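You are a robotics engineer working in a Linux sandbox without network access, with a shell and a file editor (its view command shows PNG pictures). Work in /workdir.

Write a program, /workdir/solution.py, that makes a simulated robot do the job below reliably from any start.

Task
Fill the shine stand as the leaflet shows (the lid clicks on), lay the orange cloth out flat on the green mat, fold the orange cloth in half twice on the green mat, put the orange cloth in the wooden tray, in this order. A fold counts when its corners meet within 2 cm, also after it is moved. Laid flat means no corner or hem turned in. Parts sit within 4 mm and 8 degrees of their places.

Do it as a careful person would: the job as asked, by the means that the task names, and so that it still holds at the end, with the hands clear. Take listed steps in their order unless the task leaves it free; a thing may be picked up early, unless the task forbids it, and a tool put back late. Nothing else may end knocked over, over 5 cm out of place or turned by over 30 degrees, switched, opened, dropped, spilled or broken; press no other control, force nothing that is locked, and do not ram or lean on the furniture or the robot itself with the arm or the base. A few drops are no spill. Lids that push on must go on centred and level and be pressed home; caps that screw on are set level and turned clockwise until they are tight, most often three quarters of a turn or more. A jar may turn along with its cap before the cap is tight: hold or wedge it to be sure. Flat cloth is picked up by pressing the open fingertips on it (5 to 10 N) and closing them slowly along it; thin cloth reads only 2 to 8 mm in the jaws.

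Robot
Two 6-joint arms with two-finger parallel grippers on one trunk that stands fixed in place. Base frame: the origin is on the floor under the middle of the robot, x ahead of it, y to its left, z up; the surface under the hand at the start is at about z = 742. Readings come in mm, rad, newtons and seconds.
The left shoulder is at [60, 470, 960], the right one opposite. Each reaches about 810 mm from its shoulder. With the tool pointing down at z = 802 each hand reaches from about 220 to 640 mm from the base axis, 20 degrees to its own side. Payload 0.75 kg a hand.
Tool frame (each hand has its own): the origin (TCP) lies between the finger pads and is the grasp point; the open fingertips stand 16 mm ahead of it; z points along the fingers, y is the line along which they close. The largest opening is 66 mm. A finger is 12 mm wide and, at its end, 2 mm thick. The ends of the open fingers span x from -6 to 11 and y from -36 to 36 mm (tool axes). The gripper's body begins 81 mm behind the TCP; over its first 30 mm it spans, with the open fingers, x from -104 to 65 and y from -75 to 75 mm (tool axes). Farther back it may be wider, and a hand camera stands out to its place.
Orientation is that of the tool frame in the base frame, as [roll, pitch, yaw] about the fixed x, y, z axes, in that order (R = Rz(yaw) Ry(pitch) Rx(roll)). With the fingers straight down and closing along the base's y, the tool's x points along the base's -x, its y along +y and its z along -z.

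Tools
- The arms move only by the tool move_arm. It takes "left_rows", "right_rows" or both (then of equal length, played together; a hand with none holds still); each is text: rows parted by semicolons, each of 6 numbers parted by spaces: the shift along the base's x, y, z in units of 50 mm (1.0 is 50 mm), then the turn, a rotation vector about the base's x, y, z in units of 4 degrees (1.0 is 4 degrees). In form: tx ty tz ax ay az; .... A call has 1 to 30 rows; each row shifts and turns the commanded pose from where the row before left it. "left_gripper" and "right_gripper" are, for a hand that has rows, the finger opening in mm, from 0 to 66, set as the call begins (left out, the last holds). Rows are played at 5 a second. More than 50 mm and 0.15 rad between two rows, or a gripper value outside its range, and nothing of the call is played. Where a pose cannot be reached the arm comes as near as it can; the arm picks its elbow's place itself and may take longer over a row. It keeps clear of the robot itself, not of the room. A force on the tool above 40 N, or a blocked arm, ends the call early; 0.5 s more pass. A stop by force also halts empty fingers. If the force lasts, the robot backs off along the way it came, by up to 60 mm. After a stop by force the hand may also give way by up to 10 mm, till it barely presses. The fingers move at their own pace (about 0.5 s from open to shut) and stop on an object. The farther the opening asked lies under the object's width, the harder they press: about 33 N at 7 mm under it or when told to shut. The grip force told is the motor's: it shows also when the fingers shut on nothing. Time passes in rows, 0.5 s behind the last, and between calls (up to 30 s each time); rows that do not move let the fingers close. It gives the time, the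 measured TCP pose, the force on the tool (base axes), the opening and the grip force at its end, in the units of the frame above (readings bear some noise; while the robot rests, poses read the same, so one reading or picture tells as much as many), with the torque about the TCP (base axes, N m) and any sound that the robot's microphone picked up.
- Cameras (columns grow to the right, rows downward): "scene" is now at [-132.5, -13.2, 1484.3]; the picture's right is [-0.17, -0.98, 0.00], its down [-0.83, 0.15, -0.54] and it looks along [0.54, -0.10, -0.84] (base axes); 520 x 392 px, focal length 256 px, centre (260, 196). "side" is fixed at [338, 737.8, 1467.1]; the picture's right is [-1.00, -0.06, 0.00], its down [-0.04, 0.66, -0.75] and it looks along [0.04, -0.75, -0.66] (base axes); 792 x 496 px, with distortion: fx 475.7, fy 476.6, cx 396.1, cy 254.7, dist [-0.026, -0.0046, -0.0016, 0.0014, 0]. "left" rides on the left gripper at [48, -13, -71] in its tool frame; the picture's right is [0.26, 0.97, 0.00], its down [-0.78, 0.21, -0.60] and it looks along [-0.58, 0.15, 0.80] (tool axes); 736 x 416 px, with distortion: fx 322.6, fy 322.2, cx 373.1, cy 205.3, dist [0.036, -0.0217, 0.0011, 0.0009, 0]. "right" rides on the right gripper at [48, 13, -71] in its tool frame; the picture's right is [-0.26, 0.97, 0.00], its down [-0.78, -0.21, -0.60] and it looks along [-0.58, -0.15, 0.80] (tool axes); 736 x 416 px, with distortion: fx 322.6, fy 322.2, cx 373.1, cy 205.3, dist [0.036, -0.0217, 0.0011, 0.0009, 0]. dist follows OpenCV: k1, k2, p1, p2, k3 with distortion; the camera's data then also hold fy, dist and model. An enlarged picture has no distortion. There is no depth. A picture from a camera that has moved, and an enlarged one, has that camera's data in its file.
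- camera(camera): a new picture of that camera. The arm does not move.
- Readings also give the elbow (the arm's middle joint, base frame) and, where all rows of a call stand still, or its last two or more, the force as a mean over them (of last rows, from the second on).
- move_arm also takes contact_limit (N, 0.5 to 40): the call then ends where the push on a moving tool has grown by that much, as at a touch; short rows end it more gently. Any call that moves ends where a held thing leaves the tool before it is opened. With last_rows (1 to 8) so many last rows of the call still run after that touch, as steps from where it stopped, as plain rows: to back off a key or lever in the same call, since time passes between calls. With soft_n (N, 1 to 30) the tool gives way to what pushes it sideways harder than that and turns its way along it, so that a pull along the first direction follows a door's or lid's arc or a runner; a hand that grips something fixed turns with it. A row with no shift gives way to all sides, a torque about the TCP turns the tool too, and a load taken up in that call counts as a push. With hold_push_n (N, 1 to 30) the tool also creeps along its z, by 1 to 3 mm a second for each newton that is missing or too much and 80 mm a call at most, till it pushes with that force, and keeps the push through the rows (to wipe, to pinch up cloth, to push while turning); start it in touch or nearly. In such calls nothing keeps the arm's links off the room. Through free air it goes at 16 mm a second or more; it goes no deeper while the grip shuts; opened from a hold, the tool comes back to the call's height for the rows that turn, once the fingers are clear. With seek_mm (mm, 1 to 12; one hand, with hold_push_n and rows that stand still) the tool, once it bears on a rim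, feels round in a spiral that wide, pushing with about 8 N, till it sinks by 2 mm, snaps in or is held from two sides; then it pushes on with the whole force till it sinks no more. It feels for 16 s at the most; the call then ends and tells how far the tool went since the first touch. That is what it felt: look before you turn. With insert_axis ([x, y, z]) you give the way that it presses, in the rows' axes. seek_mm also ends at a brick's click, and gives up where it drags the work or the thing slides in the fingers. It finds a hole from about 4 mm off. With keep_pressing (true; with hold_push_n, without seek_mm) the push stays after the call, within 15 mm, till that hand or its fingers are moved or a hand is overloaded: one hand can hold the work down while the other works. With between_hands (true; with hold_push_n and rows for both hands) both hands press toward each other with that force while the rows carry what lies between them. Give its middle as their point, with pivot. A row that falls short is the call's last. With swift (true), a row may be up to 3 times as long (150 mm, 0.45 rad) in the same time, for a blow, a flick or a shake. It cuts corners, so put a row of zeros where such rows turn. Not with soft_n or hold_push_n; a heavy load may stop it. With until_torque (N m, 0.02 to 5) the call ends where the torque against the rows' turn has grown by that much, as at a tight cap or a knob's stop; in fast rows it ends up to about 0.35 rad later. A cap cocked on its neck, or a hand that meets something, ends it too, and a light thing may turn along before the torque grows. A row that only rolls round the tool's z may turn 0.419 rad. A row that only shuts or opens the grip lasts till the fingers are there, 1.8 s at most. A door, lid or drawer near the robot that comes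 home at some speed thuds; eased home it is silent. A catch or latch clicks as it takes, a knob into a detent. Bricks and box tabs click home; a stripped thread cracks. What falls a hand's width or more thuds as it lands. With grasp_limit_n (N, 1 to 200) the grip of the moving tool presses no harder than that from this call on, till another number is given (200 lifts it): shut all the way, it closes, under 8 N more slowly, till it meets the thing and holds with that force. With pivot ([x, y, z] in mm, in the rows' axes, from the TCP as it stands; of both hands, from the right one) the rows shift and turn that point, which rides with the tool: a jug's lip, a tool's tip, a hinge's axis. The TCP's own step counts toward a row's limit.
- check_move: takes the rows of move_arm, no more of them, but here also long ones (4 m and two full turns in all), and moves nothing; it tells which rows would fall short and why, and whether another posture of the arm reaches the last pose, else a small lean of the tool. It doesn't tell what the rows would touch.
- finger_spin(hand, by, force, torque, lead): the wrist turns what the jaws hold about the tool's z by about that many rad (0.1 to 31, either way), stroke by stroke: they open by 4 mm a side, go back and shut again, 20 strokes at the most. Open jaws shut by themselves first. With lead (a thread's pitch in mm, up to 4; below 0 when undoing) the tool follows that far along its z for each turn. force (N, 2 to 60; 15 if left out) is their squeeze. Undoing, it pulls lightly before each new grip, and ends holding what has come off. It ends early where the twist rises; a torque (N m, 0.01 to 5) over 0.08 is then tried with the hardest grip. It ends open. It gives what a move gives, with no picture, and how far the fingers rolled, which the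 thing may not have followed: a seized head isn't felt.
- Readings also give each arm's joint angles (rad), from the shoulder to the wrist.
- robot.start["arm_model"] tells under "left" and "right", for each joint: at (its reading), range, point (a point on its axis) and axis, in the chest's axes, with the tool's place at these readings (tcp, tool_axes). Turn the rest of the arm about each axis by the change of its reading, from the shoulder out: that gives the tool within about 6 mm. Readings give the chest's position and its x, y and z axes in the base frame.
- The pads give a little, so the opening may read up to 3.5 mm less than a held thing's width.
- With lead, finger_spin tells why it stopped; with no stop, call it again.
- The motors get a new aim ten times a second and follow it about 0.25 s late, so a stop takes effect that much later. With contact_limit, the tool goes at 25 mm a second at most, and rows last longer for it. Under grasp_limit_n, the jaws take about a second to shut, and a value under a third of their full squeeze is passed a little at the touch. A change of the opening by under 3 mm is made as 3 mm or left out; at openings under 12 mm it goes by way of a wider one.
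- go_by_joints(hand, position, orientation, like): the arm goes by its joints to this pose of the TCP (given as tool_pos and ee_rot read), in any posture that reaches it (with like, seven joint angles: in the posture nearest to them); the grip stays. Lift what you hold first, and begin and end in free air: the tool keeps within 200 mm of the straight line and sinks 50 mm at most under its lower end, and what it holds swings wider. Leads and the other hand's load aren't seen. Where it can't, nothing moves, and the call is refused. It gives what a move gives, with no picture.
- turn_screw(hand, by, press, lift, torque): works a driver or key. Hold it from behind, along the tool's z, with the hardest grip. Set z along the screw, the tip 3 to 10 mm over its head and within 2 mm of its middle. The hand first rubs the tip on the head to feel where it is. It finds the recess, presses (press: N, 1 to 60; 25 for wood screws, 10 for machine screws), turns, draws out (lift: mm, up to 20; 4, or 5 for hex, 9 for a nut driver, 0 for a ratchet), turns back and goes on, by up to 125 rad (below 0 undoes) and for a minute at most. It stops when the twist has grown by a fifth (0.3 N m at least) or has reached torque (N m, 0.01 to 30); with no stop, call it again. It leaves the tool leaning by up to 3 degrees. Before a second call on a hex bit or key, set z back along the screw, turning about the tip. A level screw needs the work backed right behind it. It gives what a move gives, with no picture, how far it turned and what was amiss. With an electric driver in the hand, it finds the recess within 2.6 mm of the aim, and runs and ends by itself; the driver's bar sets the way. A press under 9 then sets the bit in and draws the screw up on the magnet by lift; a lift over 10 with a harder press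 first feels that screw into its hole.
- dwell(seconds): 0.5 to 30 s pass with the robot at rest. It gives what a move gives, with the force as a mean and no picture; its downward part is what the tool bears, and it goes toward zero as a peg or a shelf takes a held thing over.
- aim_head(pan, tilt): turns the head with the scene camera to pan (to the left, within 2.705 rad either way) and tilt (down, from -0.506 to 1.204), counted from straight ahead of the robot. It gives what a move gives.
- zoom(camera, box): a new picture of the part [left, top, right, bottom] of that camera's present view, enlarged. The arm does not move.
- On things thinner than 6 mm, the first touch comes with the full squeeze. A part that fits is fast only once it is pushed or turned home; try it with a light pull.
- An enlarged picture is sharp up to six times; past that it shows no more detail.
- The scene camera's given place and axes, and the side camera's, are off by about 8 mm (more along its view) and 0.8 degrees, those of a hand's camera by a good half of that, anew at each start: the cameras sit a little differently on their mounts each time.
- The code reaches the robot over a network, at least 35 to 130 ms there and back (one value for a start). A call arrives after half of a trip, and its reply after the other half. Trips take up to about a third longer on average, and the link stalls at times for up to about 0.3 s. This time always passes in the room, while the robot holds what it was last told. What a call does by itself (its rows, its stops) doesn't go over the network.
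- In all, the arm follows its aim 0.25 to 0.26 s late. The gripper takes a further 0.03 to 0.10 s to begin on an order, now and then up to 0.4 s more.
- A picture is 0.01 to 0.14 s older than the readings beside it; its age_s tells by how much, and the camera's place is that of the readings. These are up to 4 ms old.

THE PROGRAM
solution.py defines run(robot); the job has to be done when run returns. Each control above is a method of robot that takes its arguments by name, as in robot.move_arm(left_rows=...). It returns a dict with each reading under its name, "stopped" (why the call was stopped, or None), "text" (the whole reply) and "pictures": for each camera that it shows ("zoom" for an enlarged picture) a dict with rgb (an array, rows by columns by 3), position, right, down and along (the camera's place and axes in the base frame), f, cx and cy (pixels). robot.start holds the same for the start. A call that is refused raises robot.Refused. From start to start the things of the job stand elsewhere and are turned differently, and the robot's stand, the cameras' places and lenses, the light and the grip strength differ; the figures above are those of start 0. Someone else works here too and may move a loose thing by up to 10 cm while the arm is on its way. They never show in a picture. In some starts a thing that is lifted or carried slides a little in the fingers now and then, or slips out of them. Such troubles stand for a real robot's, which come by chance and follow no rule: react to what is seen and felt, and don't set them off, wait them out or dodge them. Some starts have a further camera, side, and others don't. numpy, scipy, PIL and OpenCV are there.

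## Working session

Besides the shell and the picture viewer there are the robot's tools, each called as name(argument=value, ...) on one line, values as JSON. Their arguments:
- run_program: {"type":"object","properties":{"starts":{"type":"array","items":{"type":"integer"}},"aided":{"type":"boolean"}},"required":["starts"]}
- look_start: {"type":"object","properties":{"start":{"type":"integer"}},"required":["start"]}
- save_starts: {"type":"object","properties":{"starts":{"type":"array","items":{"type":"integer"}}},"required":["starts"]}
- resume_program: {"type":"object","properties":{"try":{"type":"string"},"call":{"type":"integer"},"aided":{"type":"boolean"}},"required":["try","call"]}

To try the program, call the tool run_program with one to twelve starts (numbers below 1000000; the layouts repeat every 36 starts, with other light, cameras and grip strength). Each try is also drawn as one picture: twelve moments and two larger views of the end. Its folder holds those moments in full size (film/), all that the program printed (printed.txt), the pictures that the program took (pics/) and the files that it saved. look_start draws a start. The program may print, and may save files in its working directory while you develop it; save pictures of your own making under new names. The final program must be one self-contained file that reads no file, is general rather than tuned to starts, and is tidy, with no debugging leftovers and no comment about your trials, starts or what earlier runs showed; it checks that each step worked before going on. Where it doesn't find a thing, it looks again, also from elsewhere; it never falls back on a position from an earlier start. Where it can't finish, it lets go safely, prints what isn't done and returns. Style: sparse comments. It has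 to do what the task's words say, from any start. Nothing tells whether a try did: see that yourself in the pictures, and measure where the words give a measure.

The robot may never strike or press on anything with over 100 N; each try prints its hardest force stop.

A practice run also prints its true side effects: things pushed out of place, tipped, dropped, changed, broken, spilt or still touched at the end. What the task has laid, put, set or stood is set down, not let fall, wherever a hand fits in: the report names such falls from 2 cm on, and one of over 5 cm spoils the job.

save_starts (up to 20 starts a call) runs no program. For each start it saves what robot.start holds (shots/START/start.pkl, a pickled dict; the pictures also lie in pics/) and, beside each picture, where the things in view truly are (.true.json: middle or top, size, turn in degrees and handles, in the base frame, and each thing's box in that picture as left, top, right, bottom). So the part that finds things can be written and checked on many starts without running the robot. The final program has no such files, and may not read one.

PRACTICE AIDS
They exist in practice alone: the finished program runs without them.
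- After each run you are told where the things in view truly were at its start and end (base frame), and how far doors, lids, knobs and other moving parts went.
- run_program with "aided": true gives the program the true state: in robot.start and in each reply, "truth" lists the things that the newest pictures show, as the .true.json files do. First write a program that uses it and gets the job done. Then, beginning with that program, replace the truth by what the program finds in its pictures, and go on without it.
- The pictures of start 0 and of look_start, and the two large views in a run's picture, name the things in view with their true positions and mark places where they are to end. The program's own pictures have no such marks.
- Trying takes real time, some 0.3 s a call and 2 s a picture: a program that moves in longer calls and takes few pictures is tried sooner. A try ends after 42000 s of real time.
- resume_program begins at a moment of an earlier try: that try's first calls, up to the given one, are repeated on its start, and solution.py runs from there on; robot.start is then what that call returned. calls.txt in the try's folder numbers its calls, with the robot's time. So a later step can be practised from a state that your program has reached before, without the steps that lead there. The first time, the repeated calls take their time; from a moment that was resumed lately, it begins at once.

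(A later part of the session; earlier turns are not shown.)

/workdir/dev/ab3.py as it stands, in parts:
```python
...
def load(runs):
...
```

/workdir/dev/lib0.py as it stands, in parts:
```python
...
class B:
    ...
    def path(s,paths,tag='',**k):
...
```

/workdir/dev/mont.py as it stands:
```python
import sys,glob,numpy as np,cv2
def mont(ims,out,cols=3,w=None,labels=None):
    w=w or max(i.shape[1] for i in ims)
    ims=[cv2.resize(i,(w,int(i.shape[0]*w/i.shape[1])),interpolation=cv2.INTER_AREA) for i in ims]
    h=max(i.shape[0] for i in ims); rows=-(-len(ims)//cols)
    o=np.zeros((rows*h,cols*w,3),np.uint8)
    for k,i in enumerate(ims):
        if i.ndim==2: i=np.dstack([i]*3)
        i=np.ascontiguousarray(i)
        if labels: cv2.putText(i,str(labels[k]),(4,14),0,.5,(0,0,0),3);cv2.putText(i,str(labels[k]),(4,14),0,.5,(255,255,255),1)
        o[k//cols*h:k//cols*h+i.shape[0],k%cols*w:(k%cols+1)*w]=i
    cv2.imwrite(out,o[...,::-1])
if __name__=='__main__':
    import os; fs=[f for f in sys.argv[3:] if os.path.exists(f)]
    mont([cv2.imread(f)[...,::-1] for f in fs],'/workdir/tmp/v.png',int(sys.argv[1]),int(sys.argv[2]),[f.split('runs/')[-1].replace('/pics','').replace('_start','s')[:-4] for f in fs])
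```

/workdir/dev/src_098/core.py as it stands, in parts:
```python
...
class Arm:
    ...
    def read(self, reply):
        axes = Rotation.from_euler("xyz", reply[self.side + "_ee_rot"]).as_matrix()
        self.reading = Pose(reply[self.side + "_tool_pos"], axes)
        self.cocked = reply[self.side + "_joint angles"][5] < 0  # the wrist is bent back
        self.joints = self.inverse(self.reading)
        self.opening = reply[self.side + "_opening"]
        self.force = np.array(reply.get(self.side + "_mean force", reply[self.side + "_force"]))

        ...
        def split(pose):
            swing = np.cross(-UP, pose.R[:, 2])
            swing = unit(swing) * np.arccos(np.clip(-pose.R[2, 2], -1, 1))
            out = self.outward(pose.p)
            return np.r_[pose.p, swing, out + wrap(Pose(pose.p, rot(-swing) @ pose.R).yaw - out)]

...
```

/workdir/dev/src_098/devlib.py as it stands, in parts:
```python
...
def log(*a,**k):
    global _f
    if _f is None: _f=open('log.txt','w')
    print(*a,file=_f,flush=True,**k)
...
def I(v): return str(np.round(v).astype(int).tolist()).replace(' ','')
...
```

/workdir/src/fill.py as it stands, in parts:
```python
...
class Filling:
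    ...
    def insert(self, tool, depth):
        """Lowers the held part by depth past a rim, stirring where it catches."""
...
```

```bash
cd /workdir && for s in 32 68 104 140 176 212 12 48 84 120 156 192; do echo "== $s"; grep -E "^far|NOTE flat|^gaps|RESULT|SAY|TROUBLE|STOPPED|NOTE pat|NOTE face" runs/100_start$s/log.txt | cut -c1-170; done
```

```text
== 32
STOPPED 226 stopped in row 4 (left hand): the force on the tool passed its limit at 40 N (the readings are from after the stop); the commanded pose is now the measured on
far 352.0750019576891
NOTE flat0 FL,FR,NR,NL [[131,200,1],[170,-90,1],[-171,-152,1],[-211,140,3]] seen 
RESULT flat 1.0 [293,347,295,347]
NOTE flat FL,FR,NR,NL [[131,200,1],[170,-90,1],[-173,-154,1],[-218,143,1]] seen 
RESULT flat 1.0 [293,349,300,354]
gaps 1 [[-6,3],[-6,-10]]
RESULT f1 xy 9 3d 9 [[5, -5, 2], [-4, -8, 0]]
RESULT f2 xy 17 3d 18 [[-6,0,11],[-5,9,1],[-1,-3,1],[-17,2,8]]
NOTE pat FL,FR,NR,NL [[-68,-39,8],[-65,-29,1],[-62,-41,1],[-78,-35,6]] seen 
RESULT pat xy 17 3d 18
SAY face_tray the cloth did not turn
NOTE face FL,FR,NR,NL [[-20,168,3],[-12,148,1],[-1,152,1],[-4,137,8]] seen 
RESULT face xy 35 3d 35
RESULT stow xy 18 3d 18 [[52,-273,9],[45,-277,4],[54,-279,4],[55,-291,8]]
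== 68
far 351.67996536484225
NOTE flat0 FL,FR,NR,NL [[124,209,2],[172,-79,1],[-170,-152,1],[-214,139,4]] seen 
RESULT flat 0.99 [292,350,294,345]
NOTE flat FL,FR,NR,NL [[124,209,2],[172,-79,1],[-175,-153,1],[-224,140,0]] seen 
RESULT flat 1.0 [292,355,297,355]
gaps 1 [[-8,2],[-9,-11]]
RESULT f1 xy 9 3d 9 [[3, -6, 3], [-4, -8, 0]]
RESULT f2 xy 14 3d 17 [[-4,3,8],[-5,9,1],[-3,-4,1],[-16,1,10]]
NOTE pat FL,FR,NR,NL [[-64,-48,9],[-62,-39,1],[-60,-52,1],[-74,-46,9]] seen 
RESULT pat xy 15 3d 17
NOTE face FL,FR,NR,NL [[16,124,9],[7,124,1],[20,125,1],[14,115,8]] seen 
RESULT face xy 13 3d 14
RESULT stow xy 14 3d 16 [[51,-271,12],[37,-271,4],[48,-273,4],[47,-278,10]]
== 104
far 347.90155973575645
NOTE flat0 FL,FR,NR,NL [[127,208,1],[170,-80,1],[-173,-149,1],[-214,141,3]] seen 
RESULT flat 0.98 [291,350,293,348]
NOTE flat FL,FR,NR,NL [[127,208,1],[170,-80,1],[-174,-150,1],[-222,145,0]] seen 
RESULT flat 1.0 [291,351,299,355]
gaps 1 [[-8,2],[-3,-11]]
RESULT f1 xy 11 3d 12 [[7, -8, 2], [0, -9, 1]]
RESULT f2 xy 13 3d 15 [[-5,-2,12],[-11,1,1],[-4,-4,2],[-12,6,9]]
NOTE pat FL,FR,NR,NL [[-71,-41,9],[-76,-37,1],[-70,-43,2],[-77,-32,6]] seen 
RESULT pat xy 13 3d 14
NOTE face FL,FR,NR,NL [[10,128,9],[10,121,1],[16,127,2],[4,120,7]] seen 
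RESULT face xy 14 3d 15
RESULT stow xy 11 3d 11 [[50,-268,10],[47,-272,4],[51,-275,4],[41,-274,8]]
== 140
far 349.74664550405794
NOTE flat0 FL,FR,NR,NL [[134,199,1],[173,-91,1],[-169,-153,3],[-214,138,1]] seen 
RESULT flat 0.99 [293,348,294,353]
NOTE flat FL,FR,NR,NL [[134,199,1],[172,-91,1],[-175,-154,1],[-218,141,1]] seen 
RESULT flat 1.0 [292,353,298,357]
gaps 1 [[-9,1],[-7,-7]]
RESULT f1 xy 8 3d 8 [[7, -2, 2], [-4, -3, 0]]
RESULT f2 xy 12 3d 14 [[-2,1,8],[1,9,1],[0,-2,1],[-3,10,8]]
NOTE pat FL,FR,NR,NL [[-71,-42,1],[-64,-27,1],[-66,-40,1],[-72,-29,4]] seen 
RESULT pat xy 17 3d 17
SAY face_tray the cloth did not turn
NOTE face FL,FR,NR,NL [[-6,154,3],[-23,151,1],[-10,153,1],[-19,151,4]] seen 
RESULT face xy 17 3d 17
RESULT stow xy 20 3d 20 [[56,-282,6],[36,-278,4],[48,-280,4],[40,-280,7]]
== 176
far 355.1334515819872
NOTE flat0 FL,FR,NR,NL [[115,215,2],[170,-70,1],[-172,-152,1],[-216,136,5]] seen 
RESULT flat 0.98 [290,352,291,340]
NOTE flat FL,FR,NR,NL [[115,215,2],[169,-70,1],[-172,-153,1],[-233,137,-1]] seen 
RESULT flat 1.0 [290,351,296,357]
gaps 1 [[-17,4],[-13,8]]
SAY fold_once the corners of the first fold do not meet
far 351.45645915875605
NOTE flat0 FL,FR,NR,NL [[87,221,2],[151,-68,1],[-145,-134,1],[-207,138,1]] seen 
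RESULT flat 0.91 [296,303,279,305]
SAY flatten the cloth does not lie flat
SAY turn_over both layers came up
SAY spread the pinch missed
SAY spread the pinch missed
SAY spread the pinch missed
SAY spread the pinch missed
SAY spread the pinch missed
SAY spread the pinch missed
SAY spread the pinch missed
far 353.5265147801034
NOTE flat0 FL,FR,NR,NL [[-204,150,3],[-69,46,1],[-125,-137,1],[-188,136,11]] seen 
RESULT flat 0.46 [170,191,280,23]
SAY flatten the cloth does not lie flat
SAY turn_over both layers came up
SAY turn_over both layers came up
SAY turn_over both layers came up
SAY spread both layers came up
SAY spread both layers came up
far 355.1334515819872
NOTE flat0 FL,FR,NR,NL [[-206,133,12],[-51,-7,1],[-146,-158,5],[-129,128,1]] seen 
RESULT flat 0.45 [209,178,287,78]
SAY flatten the cloth does not lie flat
TROUBLE the cloth could not be folded neatly
== 212
far 350.93754908080484
NOTE flat0 FL,FR,NR,NL [[132,203,1],[171,-86,1],[-172,-151,1],[-212,140,1]] seen 
RESULT flat 0.99 [292,349,294,350]
NOTE flat FL,FR,NR,NL [[132,203,1],[171,-86,1],[-174,-153,1],[-218,142,1]] seen 
RESULT flat 1.0 [292,351,298,355]
gaps 1 [[-7,0],[-12,-8]]
SAY fold_once the corners of the first fold do not meet
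far 354.1378806145824
NOTE flat0 FL,FR,NR,NL [[-83,-24,1],[-87,-132,1],[-176,-146,1],[-217,138,1]] seen 
RESULT flat 0.49 [108,90,287,210]
SAY flatten the cloth does not lie flat
far 350.93754908080484
NOTE flat0 FL,FR,NR,NL [[115,212,1],[173,-80,13],[-174,-152,1],[-217,135,1]] seen 
RESULT flat 0.99 [298,355,290,341]
SAY flatten the cloth does not lie flat
far 350.93754908080484
NOTE flat0 FL,FR,NR,NL [[134,203,1],[175,-94,13],[-173,-146,1],[-208,146,3]] seen 
RESULT flat 1.0 [300,352,294,347]
NOTE flat FL,FR,NR,NL [[134,203,1],[175,-94,13],[-178,-148,1],[-214,147,2]] seen 
RESULT flat 1.0 [300,357,297,352]
gaps -1 [[-16,1],[5,1]]
RESULT f1 xy 23 3d 23 [[22, 1, -1], [-9, -10, 14]]
RESULT f2 xy 17 3d 18 [[-7,-9,4],[-16,5,1],[-11,-11,1],[-8,6,7]]
NOTE pat FL,FR,NR,NL [[-71,-47,2],[-80,-31,1],[-77,-48,1],[-72,-32,6]] seen 
RESULT pat xy 18 3d 18
NOTE face FL,FR,NR,NL [[18,140,2],[6,120,1],[22,125,1],[7,129,7]] seen 
RESULT face xy 23 3d 23
RESULT stow xy 17 3d 18 [[58,-274,5],[61,-276,4],[60,-281,6],[45,-283,9]]
== 12
far 365.58974066394353
NOTE flat0 FL,FR,NR,NL [[134,198,2],[172,-90,1],[-170,-150,1],[-213,141,1]] seen 
RESULT flat 1.0 [290,347,294,352]
NOTE flat FL,FR,NR,NL [[134,198,2],[172,-90,1],[-177,-153,1],[-217,145,1]] seen 
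RESULT flat 1.0 [290,355,301,355]
gaps 1 [[-10,2],[-1,-10]]
RESULT f1 xy 9 3d 9 [[6, -5, 2], [-3, -6, 0]]
RESULT f2 xy 12 3d 14 [[0,-2,11],[-6,2,1],[-2,-4,1],[-7,7,8]]
NOTE pat FL,FR,NR,NL [[-55,-51,9],[-60,-46,1],[-57,-53,2],[-61,-41,6]] seen 
RESULT pat xy 13 3d 13
NOTE face FL,FR,NR,NL [[6,180,9],[3,173,1],[9,178,2],[-2,172,6]] seen 
RESULT face xy 13 3d 13
RESULT stow xy 13 3d 14 [[52,-268,13],[48,-274,4],[53,-275,5],[40,-273,9]]
== 48
far 372.58612172840617
NOTE flat0 FL,FR,NR,NL [[115,208,1],[168,-79,1],[-174,-152,1],[-219,137,5]] seen 
RESULT flat 0.99 [292,350,293,341]
NOTE flat FL,FR,NR,NL [[115,208,1],[167,-79,1],[-181,-155,1],[-231,138,-1]] seen 
RESULT flat 1.0 [292,356,297,353]
gaps 1 [[-10,1],[-10,-3]]
SAY fold_once the corners of the first fold do not meet
far 373.7606338503914
NOTE flat0 FL,FR,NR,NL [[-53,-51,1],[-159,-114,1],[-156,-145,1],[-190,138,9]] seen 
RESULT flat 0.45 [123,31,285,234]
SAY flatten the cloth does not lie flat
SAY turn_over something is in the way of the left hand
SAY spread something is in the way of the left hand
SAY turn_over something is in the way of the left hand
TROUBLE the cloth could not be folded neatly
== 84
far 369.87879306871343
NOTE flat0 FL,FR,NR,NL [[127,207,2],[172,-82,1],[-168,-150,1],[-215,139,3]] seen 
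RESULT flat 0.99 [292,347,293,349]
NOTE flat FL,FR,NR,NL [[127,207,2],[172,-82,1],[-175,-151,1],[-221,141,1]] seen 
RESULT flat 0.99 [292,354,296,354]
gaps 1 [[-5,1],[3,-14]]
RESULT f1 xy 9 3d 10 [[5, -7, 2], [4, -7, 1]]
RESULT f2 xy 12 3d 15 [[-2,-7,11],[-11,-2,1],[-4,-7,2],[-13,-3,9]]
NOTE pat FL,FR,NR,NL [[-63,-53,7],[-70,-46,1],[-63,-51,2],[-72,-46,5]] seen 
RESULT pat xy 11 3d 12
NOTE face FL,FR,NR,NL [[14,172,5],[7,162,1],[11,170,2],[8,161,5]] seen 
RESULT face xy 13 3d 13
RESULT stow xy 13 3d 13 [[63,-271,8],[51,-275,4],[54,-275,5],[53,-277,7]]
== 120
far 363.8129944367736
NOTE flat0 FL,FR,NR,NL [[132,200,1],[170,-89,1],[-170,-152,2],[-216,138,1]] seen 
RESULT flat 0.99 [291,346,294,353]
NOTE flat FL,FR,NR,NL [[132,200,1],[170,-89,1],[-176,-155,1],[-217,138,1]] seen 
RESULT flat 1.0 [291,352,296,354]
gaps 1 [[-6,1],[7,-16]]
RESULT f1 xy 10 3d 10 [[5, -7, 2], [4, -9, 1]]
RESULT f2 xy 14 3d 15 [[1,-6,10],[-11,-3,1],[-3,-7,2],[-6,7,7]]
NOTE pat FL,FR,NR,NL [[-57,-59,8],[-68,-55,1],[-61,-60,2],[-61,-45,6]] seen 
RESULT pat xy 15 3d 16
NOTE face FL,FR,NR,NL [[10,175,8],[9,164,1],[12,171,2],[-2,168,5]] seen 
RESULT face xy 14 3d 15
RESULT stow xy 16 3d 16 [[54,-264,10],[50,-270,4],[54,-272,4],[39,-268,8]]
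== 156
far 371.25762789981263
NOTE flat0 FL,FR,NR,NL [[118,210,1],[169,-77,1],[-173,-151,1],[-215,139,5]] seen 
RESULT flat 0.99 [291,350,293,341]
NOTE flat FL,FR,NR,NL [[118,210,1],[169,-77,1],[-177,-152,1],[-227,141,-1]] seen 
RESULT flat 1.0 [291,354,297,352]
gaps 1 [[-13,2],[-2,-5]]
RESULT f1 xy 16 3d 16 [[15, -5, 2], [-8, -3, 0]]
SAY fold_again a move was cut short
NOTE face FL,FR,NR,NL [[4,173,4],[-6,162,1],[5,163,1],[1,159,4]] seen 
RESULT face xy 15 3d 15
RESULT stow xy 17 3d 17 [[56,-270,5],[39,-271,4],[50,-275,4],[48,-280,6]]
== 192
far 366.95200507165725
NOTE flat0 FL,FR,NR,NL [[133,195,2],[171,-93,1],[-172,-156,1],[-216,135,1]] seen 
RESULT flat 0.99 [290,349,294,354]
NOTE flat FL,FR,NR,NL [[133,195,2],[170,-93,1],[-179,-156,1],[-219,141,1]] seen 
RESULT flat 1.0 [290,355,300,356]
gaps 1 [[-9,1],[1,-13]]
RESULT f1 xy 10 3d 10 [[1, -6, 2], [-3, -9, 0]]
RESULT f2 xy 12 3d 16 [[-1,-5,11],[-10,4,1],[-1,-3,2],[-13,-2,8]]
NOTE pat FL,FR,NR,NL [[-63,-43,10],[-70,-33,1],[-62,-40,2],[-74,-39,7]] seen 
RESULT pat xy 12 3d 15
NOTE face FL,FR,NR,NL [[9,171,9],[0,163,1],[5,171,2],[6,159,6]] seen 
RESULT face xy 12 3d 14
RESULT stow xy 16 3d 17 [[62,-270,9],[46,-272,4],[52,-273,5],[53,-274,7]]
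```

```bash
cd /workdir && grep -hE "NOTE (bad1|lay1)" runs/100_start{48,176,212}/log.txt | cut -c1-200; ls runs/100_start48 | head -50; python3 dev/mont.py 3 520 runs/100_start48/v_bad1.png runs/100_start176/v_bad1.png runs/100_start212/v_bad1.png runs/100_start48/v_flat.png runs/100_start176/v_flat.png runs/100_start212/v_lay1.png; cat src/clothvis.py
```

```text
NOTE lay1 FL,FR,NR,NL [[-47,168,1],[-54,-124,1],[182,-141,147],[184,145,156]] seen [[-47,168],[-54,-124]]
NOTE bad1 FL,FR,NR,NL [[-195,220,1],[-189,-75,1],[-202,-75,1],[-174,215,3]] seen 
NOTE lay1 FL,FR,NR,NL [[-47,175,1],[-65,-116,1],[182,-139,143],[174,144,154]] seen [[-47,175],[-65,-115]]
NOTE bad1 FL,FR,NR,NL [[-201,233,-1],[-199,-60,1],[-215,-55,1],[-183,228,2]] seen 
NOTE lay1 FL,FR,NR,NL [[-47,167,1],[-53,-124,1],[182,-144,151],[191,144,152]] seen [[-48,168],[-53,-124]]
NOTE bad1 FL,FR,NR,NL [[-192,219,1],[-193,-74,1],[-202,-80,1],[-188,216,3]] seen 
NOTE lay1 FL,FR,NR,NL [[-46,163,6],[-27,-123,1],[185,-143,149],[188,147,145]] seen [[-46,164],[-38,-131]]
calls.txt
filled.pkl
film
film.png
flat.pkl
flat0.pkl
k01 wax tin near.pkl
k02 wax tin held.pkl
k03 wax tin placed.pkl
k04 tin lid near.pkl
k05 tin lid held.pkl
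k06 tin lid placed.pkl
k07 brush near.pkl
k08 brush held.pkl
k09 brush placed.pkl
k10 bottle near.pkl
k11 bottle held.pkl
k12 bottle placed.pkl
k13 dauber near.pkl
k14 dauber held.pkl
k15 dauber placed.pkl
k16 flat0.pkl
k17 flat.pkl
k18 lay1.pkl
k19 bad1.pkl
k20 flat0.pkl
k21 turn_over.pkl
log.txt
pics
printed.txt
solution.py
turn_over.pkl
v_bad1.png
v_flat.png
v_flat0.png
v_lay1.png
v_stand.png
v_turn_over.png
from core import *
from calib import *
from clear import *

# ---------------------------------------------------------------- seeing the cloth

CLOTH_WIDTH, CLOTH_LENGTH = 290.0, 350.0


def unclipped(rgb):
    """The picture with its red made up from how yellow it is, where that has run into the top of the range."""
    red, green, blue = np.moveaxis(rgb + 8.0, -1, 0)
    likely = np.maximum(0.88 * green * (green / blue) ** 0.8 - red, 0)
    return np.dstack([rgb[..., 0] + likely * np.clip((blur(rgb[..., 0], 0.8) - 240) / 8, 0, 1), rgb[..., 1:]])


def chroma(rgb):
    logs = np.log(blur(unclipped(rgb), 0.8) + 8)
    return logs[..., :2] - logs[..., 1:]


def cloth_mask(view, mat):
    """Orange on the mat, and where it goes on past the mat's edge."""
    pixels = np.stack(np.meshgrid(*map(np.arange, view.size)), -1)
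    beyond = np.abs(mat.local(view.on_level(pixels, MAT_Z))[..., :2]).max(-1) - MAT_HALF
    tint = chroma(view.rgb)
    red, light = tint[..., 0], blur(unclipped(view.rgb)[..., 0], 0.8)
    sure = cv2.erode(largest_blob((beyond < -4) & (red > 0.2) & (tint[..., 1] > 0.25)), disc(3)) > 0
    if sure.sum() < 200:
        return None
    cloth, bright = np.median(red[sure]), np.median(light[sure])
    rim = (beyond > 4) & (beyond < 14) & (light > 0.4 * bright)
    wood = np.percentile(red[rim], 40) if rim.any() else 0.4 * cloth
    green = (beyond < -4) & (red < -0.2)
    dull = np.median(light[green]) if green.any() else 0.3 * bright
    on_mat = (beyond < -1.5) & (red > 0.08) & ((light > (bright + dull) / 2) | (red > 0.6 * cloth))
    off_mat = (beyond < 90) & (red > 0.3 * wood + 0.7 * cloth) & (light > 0.75 * bright)
    mask = cv2.morphologyEx((on_mat | off_mat).astype(np.uint8), cv2.MORPH_OPEN, disc(1))
    labels = cv2.connectedComponents(mask)[1]
    return ndimage.binary_fill_holes(labels == np.bincount(labels[sure & (mask > 0)]).argmax())


def even_outline(view, mask, z):
    """The mask's outline at height z, anticlockwise, a point to the millimetre."""
    points = view.on_level(ndimage.gaussian_filter1d(outline(mask), 0.8, axis=0, mode="wrap"), z)
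    if cv2.contourArea(points[:, :2].astype(np.float32), True) < 0:
        points = points[::-1]
    points = np.r_[points, points[:1]]
    run = np.r_[0, np.cumsum(norm(np.diff(points, axis=0)))]
    return np.stack([np.interp(np.arange(0, run[-1]), run, column) for column in points.T], -1)


class Corner:
    """A corner of an outline, from straight lines fitted to either side of it."""

    def __init__(self, edge, index, span=32):
        self.index = index
        lines, self.kink = [], 0.0
        for side in (-1, 1):
            points = edge[(index + side * np.arange(5, 55)) % len(edge), :2]
            self.kink = max(self.kink, np.ptp(points @ np.linalg.svd(points - points.mean(0))[2][1]))
            points = edge[(index + side * np.arange(6, span)) % len(edge), :2]
            direction = np.linalg.svd(points - points.mean(0))[2][0]
            lines.append((points.mean(0), direction * np.sign(direction @ (points[-1] - points[0]))))
        (a, u), (b, v) = lines
        self.angle = np.arccos(np.clip(u @ v, -1, 1))
        self.inward = heading(u + v)
        meet = a + u * np.linalg.lstsq(np.c_[u, -v], b - a, rcond=None)[0][0]
        self.p = at_height(meet if norm(meet - edge[index, :2]) < 7 else edge[index], MAT_Z)
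        self.bluntness = norm(meet - edge[index, :2])


class ClothShape:
    def __init__(self, view, mask, z=MAT_Z + 2):
        self.view, self.mask = view, mask
        self.edge = edge = even_outline(view, mask, z)
        flat = edge[:, :2].astype(np.float32)
        self.area = cv2.contourArea(flat)
        moments = cv2.moments(flat)
        self.centre = np.array([moments["m10"] / moments["m00"], moments["m01"] / moments["m00"], MAT_Z])
        before, after = unit(edge - np.roll(edge, 16, 0)), unit(np.roll(edge, -16, 0) - edge)
        turn = np.arctan2(np.cross(before, after)[:, 2], (before * after).sum(1))
        sharp = (turn == ndimage.maximum_filter1d(turn, 31, mode="wrap")) & (turn > 0.8)
        self.corners = [Corner(edge, index) for index in np.flatnonzero(sharp)]

    def box(self):
        """The smallest box round the cloth: its pose, turned least from the base's axes, and its sides."""
        centre, size, angle = cv2.minAreaRect(self.edge[:, :2].astype(np.float32))
        yaw = wrap(np.radians(angle), np.pi / 2)
        swapped = abs(np.sin(np.radians(angle) - yaw)) > 0.5
        return Pose(at_height(centre, MAT_Z), rot_z(yaw)), np.array(size[::-1] if swapped else size)

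    def corner_toward(self, frame, way):
        return Corner(self.edge, (frame.local(self.edge)[:, :2] @ way).argmax())

    def extremes(self):
        """The outermost corners: near left, near right, far right, far left."""
        return [self.corner_toward(self.box()[0], way) for way in ((-1, 1), (-1, -1), (1, -1), (1, 1))]

    def edge_at(self, frame, x):
        """The outline's point at x on the frame's +y side."""
        local = frame.local(self.edge)
        y = (local[:, 1] - 9 * np.maximum(np.abs(local[:, 0] - x) - 5, 0)).max()
        return at_height(frame.apply([x, y, 0]), MAT_Z)

    def sides(self):
        """The lengths of the near, right, far and left side."""
        points = np.array([corner.p for corner in self.extremes()])
        return norm(points - np.roll(points, -1, 0))

    def slant(self):
        """The cloth is cut a little askew: 1 if its diagonal from near right to far left is the longer one, else -1."""
        a, b, c, d = (corner.p for corner in self.extremes())
        return 1 if norm(b - d) > norm(a - c) + 4 else -1

    def creases(self, margin):
        """The area of the dark lines that tucks and edges make more than margin inside the outline."""
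        scale, light = self.view.scale(self.centre), blur(unclipped(self.view.rgb)[..., 0], 0.7)
        dark = light < 0.7 * cv2.morphologyEx(light, cv2.MORPH_CLOSE, disc(4 * scale))
        return cv2.erode(self.mask.astype(np.uint8), disc(margin * scale))[dark].sum() / scale ** 2

    def measures(self, long, short, leeway):
        """Whether it is about a rectangle of that size."""
        size = np.sort(self.box()[1])
        return np.abs(size - [short, long]).max() < leeway and self.area > 0.8 * size.prod()

    def is_doubled(self):
        return self.measures(CLOTH_WIDTH + 25, CLOTH_LENGTH / 2 + 13, 28)

    def is_flat(self, leeway):
        log('is_flat', I(self.sides()), I([c.kink for c in self.extremes()]), I([c.angle * 57.3 for c in self.extremes()]), int(self.creases(4)), round(self.area / 290 / 350, 3))  # DEV
        return (self.area > 0.97 * CLOTH_WIDTH * CLOTH_LENGTH and self.creases(4) < 15
                and (self.sides() > [CLOTH_WIDTH - 10 - leeway, CLOTH_LENGTH - 11 - leeway] * 2).all()
                and all(corner.kink < 6.5 + leeway and 1.2 < corner.angle < 1.85 + leeway / 16
                        for corner in self.extremes()))

    def is_folded_once(self):
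        log('is_folded', I(self.sides()), int(self.creases(4)))  # DEV
        return self.creases(14) < 17 and np.abs(self.sides() - [CLOTH_WIDTH + 6, CLOTH_LENGTH / 2 + 3] * 2).max() < 19

    def is_folded_twice(self):
        return self.measures(CLOTH_LENGTH / 2 + 10, CLOTH_WIDTH / 2 + 18, 24)

    def still_in(self, view, mat):
        """Whether a new picture, in which the arms may hide much, has the outline in the same place."""
        outward = np.cross(unit(np.roll(self.edge, -6, 0) - np.roll(self.edge, 6, 0)), UP)
        points = np.array([self.edge - 4 * outward, self.edge + 4 * outward])
        points = points[:, np.abs(mat.local(points[1])[:, :2]).max(1) < MAT_HALF - 3]
        red = sample(chroma(view.rgb), view.project(points))[..., 0] * [[1], [-1]]
        log('still', (red > 0.25).sum(), (red < -0.25).sum())  # DEV
        return (red < -0.25).sum() < 25 + 0.05 * (red > 0.25).sum()


def outlooks(rig, point, radius):
    """Views of a place from the head, and then from the right hand if that is idle."""
    arm = rig.right
    for view in (rig.head_view(point, radius + more) for more in (0, 160)):
        hide_arm(view, arm)
        yield view
    if norm(arm.aim.p - arm.home.p) < 40:
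        view = look_from_hand(rig, arm, point, distance=380)
        rig.park(arm)
        yield view


def see_cloth(rig, mat, point=None, radius=330, height=2):
    for view in outlooks(rig, mat.p - [25, 0, 0] if point is None else point, radius):
        mask = cloth_mask(view, mat)
        if mask is not None:
            return ClothShape(view, mask, MAT_Z + height)
    raise Trouble("the cloth was not found on the mat")


def far_corner(edge, frame, side):
    """An outline's far corner on that side of the frame; midway between those of two layers where both show."""
    local = frame.local(edge)[:, :2] * [1, side]
    near = norm(local - local[local.sum(1).argmax()]) < 24
    return at_height(edge[near][(local[near] @ [[2, 1], [1, 2]]).argmax(0)].mean(0), MAT_Z)


def corner_under_hand(rig, arm, mat, expected):
    """Finds a corner anew that lies below the cloth which the hand holds."""
    view = hand_view(rig, arm)
    cv2.imwrite('v_low%s.png' % arm.side[0], view.rgb[..., ::-1])  # DEV
    mask = cloth_mask(view, mat)
    edge = np.empty((0, 3)) if mask is None else even_outline(view, mask, MAT_Z + 3)
    below = arm.pose.local(edge)[:, 1] * np.sign(arm.pose.R[2, 1]) < -12
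    edge = edge[below & (norm(edge - expected.p) < 55)]
    found = far_corner(edge, expected, 1 if arm is rig.left else -1) if len(edge) else expected.p
    return Pose(found, expected.R) if norm(found - expected.p) < 20 else expected


def see_cloth_in_tray(rig, tray, earlier):
    """Finds the cloth against the wood by the tint that it had in an earlier picture."""
    view = rig.head_view(tray.p, 260)
    like = (chroma(view.rgb) > 0.72 * np.median(chroma(earlier.view.rgb)[earlier.mask], 0)).all(2)
    mask = largest_blob(cv2.morphologyEx(like.astype(np.uint8), cv2.MORPH_OPEN, disc(3)))
    if mask.sum() < 500:
        return None
    return ClothShape(view, cv2.fillConvexPoly(mask, cv2.convexHull(np.int32(outline(mask))), 1) > 0, MAT_Z + 8)
```

View /workdir/tmp/v.png

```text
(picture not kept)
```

```bash
cd /workdir && cat > tmp/a.py <<'E'
import sys,pickle; sys.path.insert(0,'src')
from cloth import *
for s in (32,68,104,140,176,212,12,48,84,120,156,192):
    rig,ex=pickle.load(open('runs/100_start%d/filled.pkl'%s,'rb')); mat=ex['mat']
    L=open('runs/100_start%d/log.txt'%s).read().split('\n')
    i=[k for k,l in enumerate(L) if l.startswith('far ')][0]
    fl=[l for l in L if l.startswith('NOTE flat0')][0][23:40]
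    print(s,I(mat.p),I(ex['true_mat']),'shift',I(rig.left.calibration[12:]),'q',I(rig.left.calibration[:6]*1000),L[i][:9],fl,[l[:60] for l in L[i-3:i+4] if 'sing' in l or 'lift' in l])
E
python3 tmp/a.py; grep -n "far " -B4 -A6 runs/100_start48/log.txt | head -30 | cut -c1-220
```

```text
32 [600,-145,742] [595,-150,742] shift [1,0,3] q [-26,-6,18,45,-14,21] far 352.0 [[131,200,1],[170 ['lift 266 l -0.5 -1.5 3.3 F0 0 -3 o2.4 r 0.1 3.2 1.5 F2 1 -3 ', "TEXT sing 267 left q4 0.20 span 593 [('spread', 232), ('atte"]
68 [599,-146,742] [595,-150,742] shift [1,1,0] q [-24,-8,12,45,-6,26] far 351.6 [[124,209,2],[172 ['lift 171 l 1.9 -0.8 5.0 F0 -1 -3 o2.1 r -1.0 2.6 1.8 F0 -1 -', "TEXT sing 172 left q4 0.20 span 593 [('spread', 232), ('atte"]
104 [598,-150,742] [595,-150,742] shift [4,1,1] q [-17,-6,14,45,-10,23] far 347.9 [[127,208,1],[170 ['lift 180 l 5.7 -1.4 11.2 F6 -9 -2 o2.3 r 1.3 0.2 1.1 F0 1 -3']
140 [599,-148,742] [595,-150,742] shift [3,1,1] q [-20,-6,11,45,-9,22] far 349.7 [[134,199,1],[173 ['lift 171 l 4.3 2.5 1.1 F1 0 -4 o2.4 r -0.3 1.4 -0.8 F0 0 -3 ']
176 [600,-143,742] [595,-150,742] shift [-2,1,3] q [-30,-6,16,44,-11,26] far 355.1 [[115,215,2],[170 ['lift 156 l 2.6 -0.6 5.1 F0 0 -2 o2.3 r -0.1 1.9 0.8 F0 0 -4 ', "TEXT sing 156 left q4 0.30 span 600 [('spread', 231), ('atte"]
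212 [599,-148,742] [595,-150,742] shift [2,1,-1] q [-21,-7,6,45,-3,21] far 350.9 [[132,203,1],[171 ['lift 158 l 4.2 -0.2 7.6 F7 -9 -2 o2.0 r -0.3 2.3 -0.2 F1 -1 ', "TEXT sing 158 left q4 0.28 span 599 [('spread', 231), ('atte"]
12 [543,-202,742] [545,-200,742] shift [0,0,2] q [14,1,3,-22,-10,-3] far 365.5 [[134,198,2],[172 ['lift 192 l 5.1 2.8 2.1 F0 -1 -2 o2.2 r 0.5 -0.7 1.0 F-1 0 -3', "TEXT sing 193 left q4 0.20 span 593 [('spread', 232), ('atte"]
48 [546,-195,742] [545,-200,742] shift [-7,0,1] q [0,5,-1,-24,-10,-4] far 372.5 [[115,208,1],[168 ['lift 164 l 4.5 0.5 -0.1 F0 -1 -3 o2.1 r 1.6 1.8 0.3 F0 0 -4 ', "TEXT sing 164 left q4 0.30 span 603 [('spread', 231), ('atte", "TEXT sing 165 left q4 0.23 span 598 [('spread', 232), ('atte"]
84 [545,-198,742] [545,-200,742] shift [-5,0,2] q [4,4,1,-23,-11,-4] far 369.8 [[127,207,2],[172 ['lift 168 l 5.7 1.1 1.1 F3 -5 -2 o2.3 r 0.9 0.2 0.7 F0 0 -3 o', "TEXT sing 168 left q4 0.27 span 600 [('spread', 231), ('atte"]
120 [543,-203,742] [545,-200,742] shift [0,0,-1] q [15,3,-7,-24,-2,-6] far 363.8 [[132,200,1],[170 ['lift 172 l 5.3 3.8 1.4 F0 0 -3 o2.3 r 1.8 -1.8 0.3 F-1 0 -4 ', "TEXT sing 173 left q4 0.20 span 593 [('spread', 232), ('atte"]
156 [545,-196,742] [545,-200,742] shift [-6,0,4] q [1,5,7,-23,-18,-8] far 371.2 [[118,210,1],[169 ['lift 214 l 8.9 0.4 8.8 F6 -9 -2 o2.3 r 1.4 -0.0 -1.0 F-1 0 -', "TEXT sing 214 left q4 0.31 span 602 [('spread', 231), ('atte"]
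192 [544,-200,742] [545,-200,742] shift [-3,0,2] q [8,4,-1,-22,-9,-7] far 366.9 [[133,195,2],[171 ['lift 169 l 4.5 3.2 2.2 F1 -1 -3 o2.1 r 0.8 2.1 0.3 F0 0 -2 o', "TEXT sing 169 left q4 0.28 span 600 [('spread', 231), ('atte"]
54-state filled at call 154
55-still 1408 6
56-shut 163 l 5.3 1.9 -0.9 F2 -1 10 o2.1 r -2.5 0.9 -0.3 F1 1 10 o2.3
57-lift 164 l 4.5 0.5 -0.1 F0 -1 -3 o2.1 r 1.6 1.8 0.3 F0 0 -4 o2.3
58:far 372.58612172840617
59-TEXT sing 164 left q4 0.30 span 603 [('spread', 231), ('attempt', 170)]
60-TEXT sing 165 left q4 0.23 span 598 [('spread', 232), ('attempt', 170)]
61-NOTE flat0 FL,FR,NR,NL [[115,208,1],[168,-79,1],[-174,-152,1],[-219,137,5]] seen 
62-RESULT flat 0.99 [292,350,293,341]
63-state flat0 at call 173
64-still 1596 22
--
77-SAY fold_once the corners of the first fold do not meet
78-still 1158 21
79-shut 211 l 2.0 0.2 -1.4 F0 1 10 o3.6 r -0.4 0.2 -0.7 F0 -1 14 o2.9
80-lift 212 l 0.3 -0.6 -1.2 F0 -1 -3 o2.9 r 0.3 0.6 0.9 F0 -1 -2 o2.3
81:far 373.7606338503914
82-TEXT sing 212 left q4 0.31 span 603 [('spread', 231), ('attempt', 170)]
83-TEXT sing 213 left q4 0.23 span 598 [('spread', 232), ('attempt', 170)]
84-NOTE flat0 FL,FR,NR,NL [[-53,-51,1],[-159,-114,1],[-156,-145,1],[-190,138,9]] seen 
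85-RESULT flat 0.45 [123,31,285,234]
86-state flat0 at call 221
87-SAY flatten the cloth does not lie flat
```

```bash
cd /workdir && for s in 32 140 68; do echo == $s; sed -n '/RESULT pat/,/RESULT face/p' runs/100_start$s/log.txt | cut -c1-200; done; echo; sed -n '/RESULT f1/,/RESULT face/p' runs/100_start156/log.txt | cut -c1-200 | tail -22
```

```text
== 32
RESULT pat xy 17 3d 18
state pat at call 386
tray 0.94 [ -30.4 -349.5   -2. ]
still 1056 0
SAY face_tray the cloth did not turn
tray 0.94 [ -30.4 -349.5   -2. ]
still 859 0
NOTE face FL,FR,NR,NL [[-20,168,3],[-12,148,1],[-1,152,1],[-4,137,8]] seen 
RESULT face xy 35 3d 35
== 140
RESULT pat xy 17 3d 17
state pat at call 287
tray 1.0 [ -30.3 -349.6   -2. ]
still 1036 0
SAY face_tray the cloth did not turn
tray 1.0 [ -30.4 -349.6   -2. ]
still 855 0
NOTE face FL,FR,NR,NL [[-6,154,3],[-23,151,1],[-10,153,1],[-19,151,4]] seen 
RESULT face xy 17 3d 17
== 68
RESULT pat xy 15 3d 17
state pat at call 294
tray 0.97 [ -30.4 -349.5   -2. ]
still 1157 0
NOTE face FL,FR,NR,NL [[16,124,9],[7,124,1],[20,125,1],[14,115,8]] seen 
RESULT face xy 13 3d 14

TR l2 [[36,160,1],[-257,154,1],[-261,162,1],[28,151,3]] tip [-1,23,10] lag [-3,0,1] F [5,-8,-1] [2.1, 0.0]
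shut 285 l -2.5 -0.2 0.8 F5 -8 -1 o2.1
TR t0 [[1,-1,1],[294,5,1],[298,-3,1],[8,8,3]] tip [37,100,3] lag [-1,0,0] F [1,1,9] [2.1, 0.0]
TR up [[1,0,1],[293,13,1],[297,5,1],[8,9,3]] span 139 [-6,-4,0]
TEXT close 292 gap 34 body -1 stand 75
TR t1 [[1,0,1],[293,13,1],[296,5,1],[6,8,3]] tip [63,96,24] lag [1,1,-1] F [-3,-3,2] [2.1, 65.9]
TR t2 [[12,9,33],[292,13,1],[295,5,1],[8,21,36]] tip [55,47,36] lag [2,2,2] F [1,3,-4] [2.1, 65.9]
TR t3 [[-1,19,13],[291,13,1],[294,5,1],[-2,26,10]] tip [27,51,30] lag [-1,1,-1] F [-4,-1,2] [2.1, 65.9]
TR held [24,17] [[22,-3,17],[20,2,17]] 2.5
NOTE held FL,FR,NR,NL [[7,26,29],[289,13,1],[292,4,1],[9,29,33]] seen 
sw1 305 l -1.0 -3.2 0.9 F5 -8 -2 o2.1 r 0.0 0.0 0.0 F-2 -1 0 o2.5
TR sw1 [[-9,32,61],[272,14,1],[274,6,1],[-6,36,61]]
TEXT sing 305 right q4 0.15 span 317 [('fold_again', 419), ('attempt', 170)]
NOTE apex FL,FR,NR,NL [[-238,2,127],[-4,3,1],[-2,-5,1],[-233,1,126]] seen 
TR drift [-14,-5] [[22,168],[25,165]]
TR low [[2,21,55],[-1,8,1],[0,-1,1],[-4,19,52]]
TEXT 313 left hand out of reach, approached as far as the arm can: row 3 (row 3: joint 2 at its end (1 is at the shoulder); short by 6.0 mm and 0.017 rad)
SAY fold_again a move was cut short
tray 1.0 [ -30.1 -349.6   -2. ]
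still 1164 0
NOTE face FL,FR,NR,NL [[4,173,4],[-6,162,1],[5,163,1],[1,159,4]] seen 
RESULT face xy 15 3d 15
```

```bash
cd /workdir && cat runs/100_start32/calls.txt | sed -n '384,402p' | cut -c1-150; ls runs/100_start32/pics | tail -22; ls runs/100_start140/pics | tail -22
```

```text
384 582.0 s move_arm
385 585.1 s move_arm
386 585.1 s zoom
387 585.3 s zoom
388 585.4 s zoom
389 589.4 s move_arm
390 590.5 s move_arm
391 591.5 s move_arm
392 592.5 s move_arm
393 593.5 s move_arm
394 593.6 s zoom
395 594.8 s move_arm
396 595.8 s move_arm
397 601.9 s move_arm
398 603.7 s move_arm
399 606.9 s move_arm
400 607.0 s zoom
401 607.8 s move_arm
402 607.9 s zoom
461_zoom.json
461_zoom.png
462_zoom.json
462_zoom.png
465_zoom.json
465_zoom.png
472_right.json
472_right.png
474_right.json
474_right.png
475_zoom.json
475_zoom.png
477_right.json
477_right.png
478_zoom.json
478_zoom.png
483_zoom.json
483_zoom.png
485_zoom.json
485_zoom.png
490_zoom.json
490_zoom.png
355_zoom.json
355_zoom.png
356_zoom.json
356_zoom.png
359_zoom.json
359_zoom.png
365_right.json
365_right.png
367_right.json
367_right.png
368_zoom.json
368_zoom.png
370_right.json
370_right.png
371_zoom.json
371_zoom.png
376_zoom.json
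376_zoom.png
378_zoom.json
378_zoom.png
383_zoom.json
383_zoom.png
```

```bash
cd /workdir && ls runs/100_start32/pics | grep png | sed -n '/^38[4-9]/,/^42/p' | tr '\n' ' '; echo; ls runs/100_start140/pics | grep png | tail -32| tr '\n' ' '
```

```text
384_zoom.png 389_right.png 390_zoom.png 392_right.png 394_right.png 396_zoom.png 399_zoom.png 402_zoom.png 404_right.png 405_left.png 406_zoom.png 415_right.png 418_right.png 422_zoom.png 
283_zoom.png 285_right.png 288_right.png 290_zoom.png 293_zoom.png 296_zoom.png 298_right.png 299_left.png 300_zoom.png 309_right.png 312_right.png 316_zoom.png 319_zoom.png 325_zoom.png 326_zoom.png 327_zoom.png 333_zoom.png 340_zoom.png 342_zoom.png 343_zoom.png 348_zoom.png 355_zoom.png 356_zoom.png 359_zoom.png 365_right.png 367_right.png 368_zoom.png 370_right.png 371_zoom.png 376_zoom.png 378_zoom.png 383_zoom.png 
```

```bash
cd /workdir && ls runs/100_start32/pics | grep png | tail -24 | tr '\n' ' '; p=runs/100_start140/pics; q=runs/100_start32/pics; python3 dev/mont.py 4 400 $p/325_zoom.png $p/333_zoom.png $p/340_zoom.png $p/355_zoom.png $(ls $q/*zoom.png | tail -14 | sed -n '1p;3p;4p;8p')
```

```text
406_zoom.png 415_right.png 418_right.png 422_zoom.png 425_zoom.png 430_zoom.png 431_zoom.png 432_zoom.png 439_zoom.png 445_zoom.png 447_zoom.png 448_zoom.png 454_zoom.png 461_zoom.png 462_zoom.png 465_zoom.png 472_right.png 474_right.png 475_zoom.png 477_right.png 478_zoom.png 483_zoom.png 485_zoom.png 490_zoom.png 
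```

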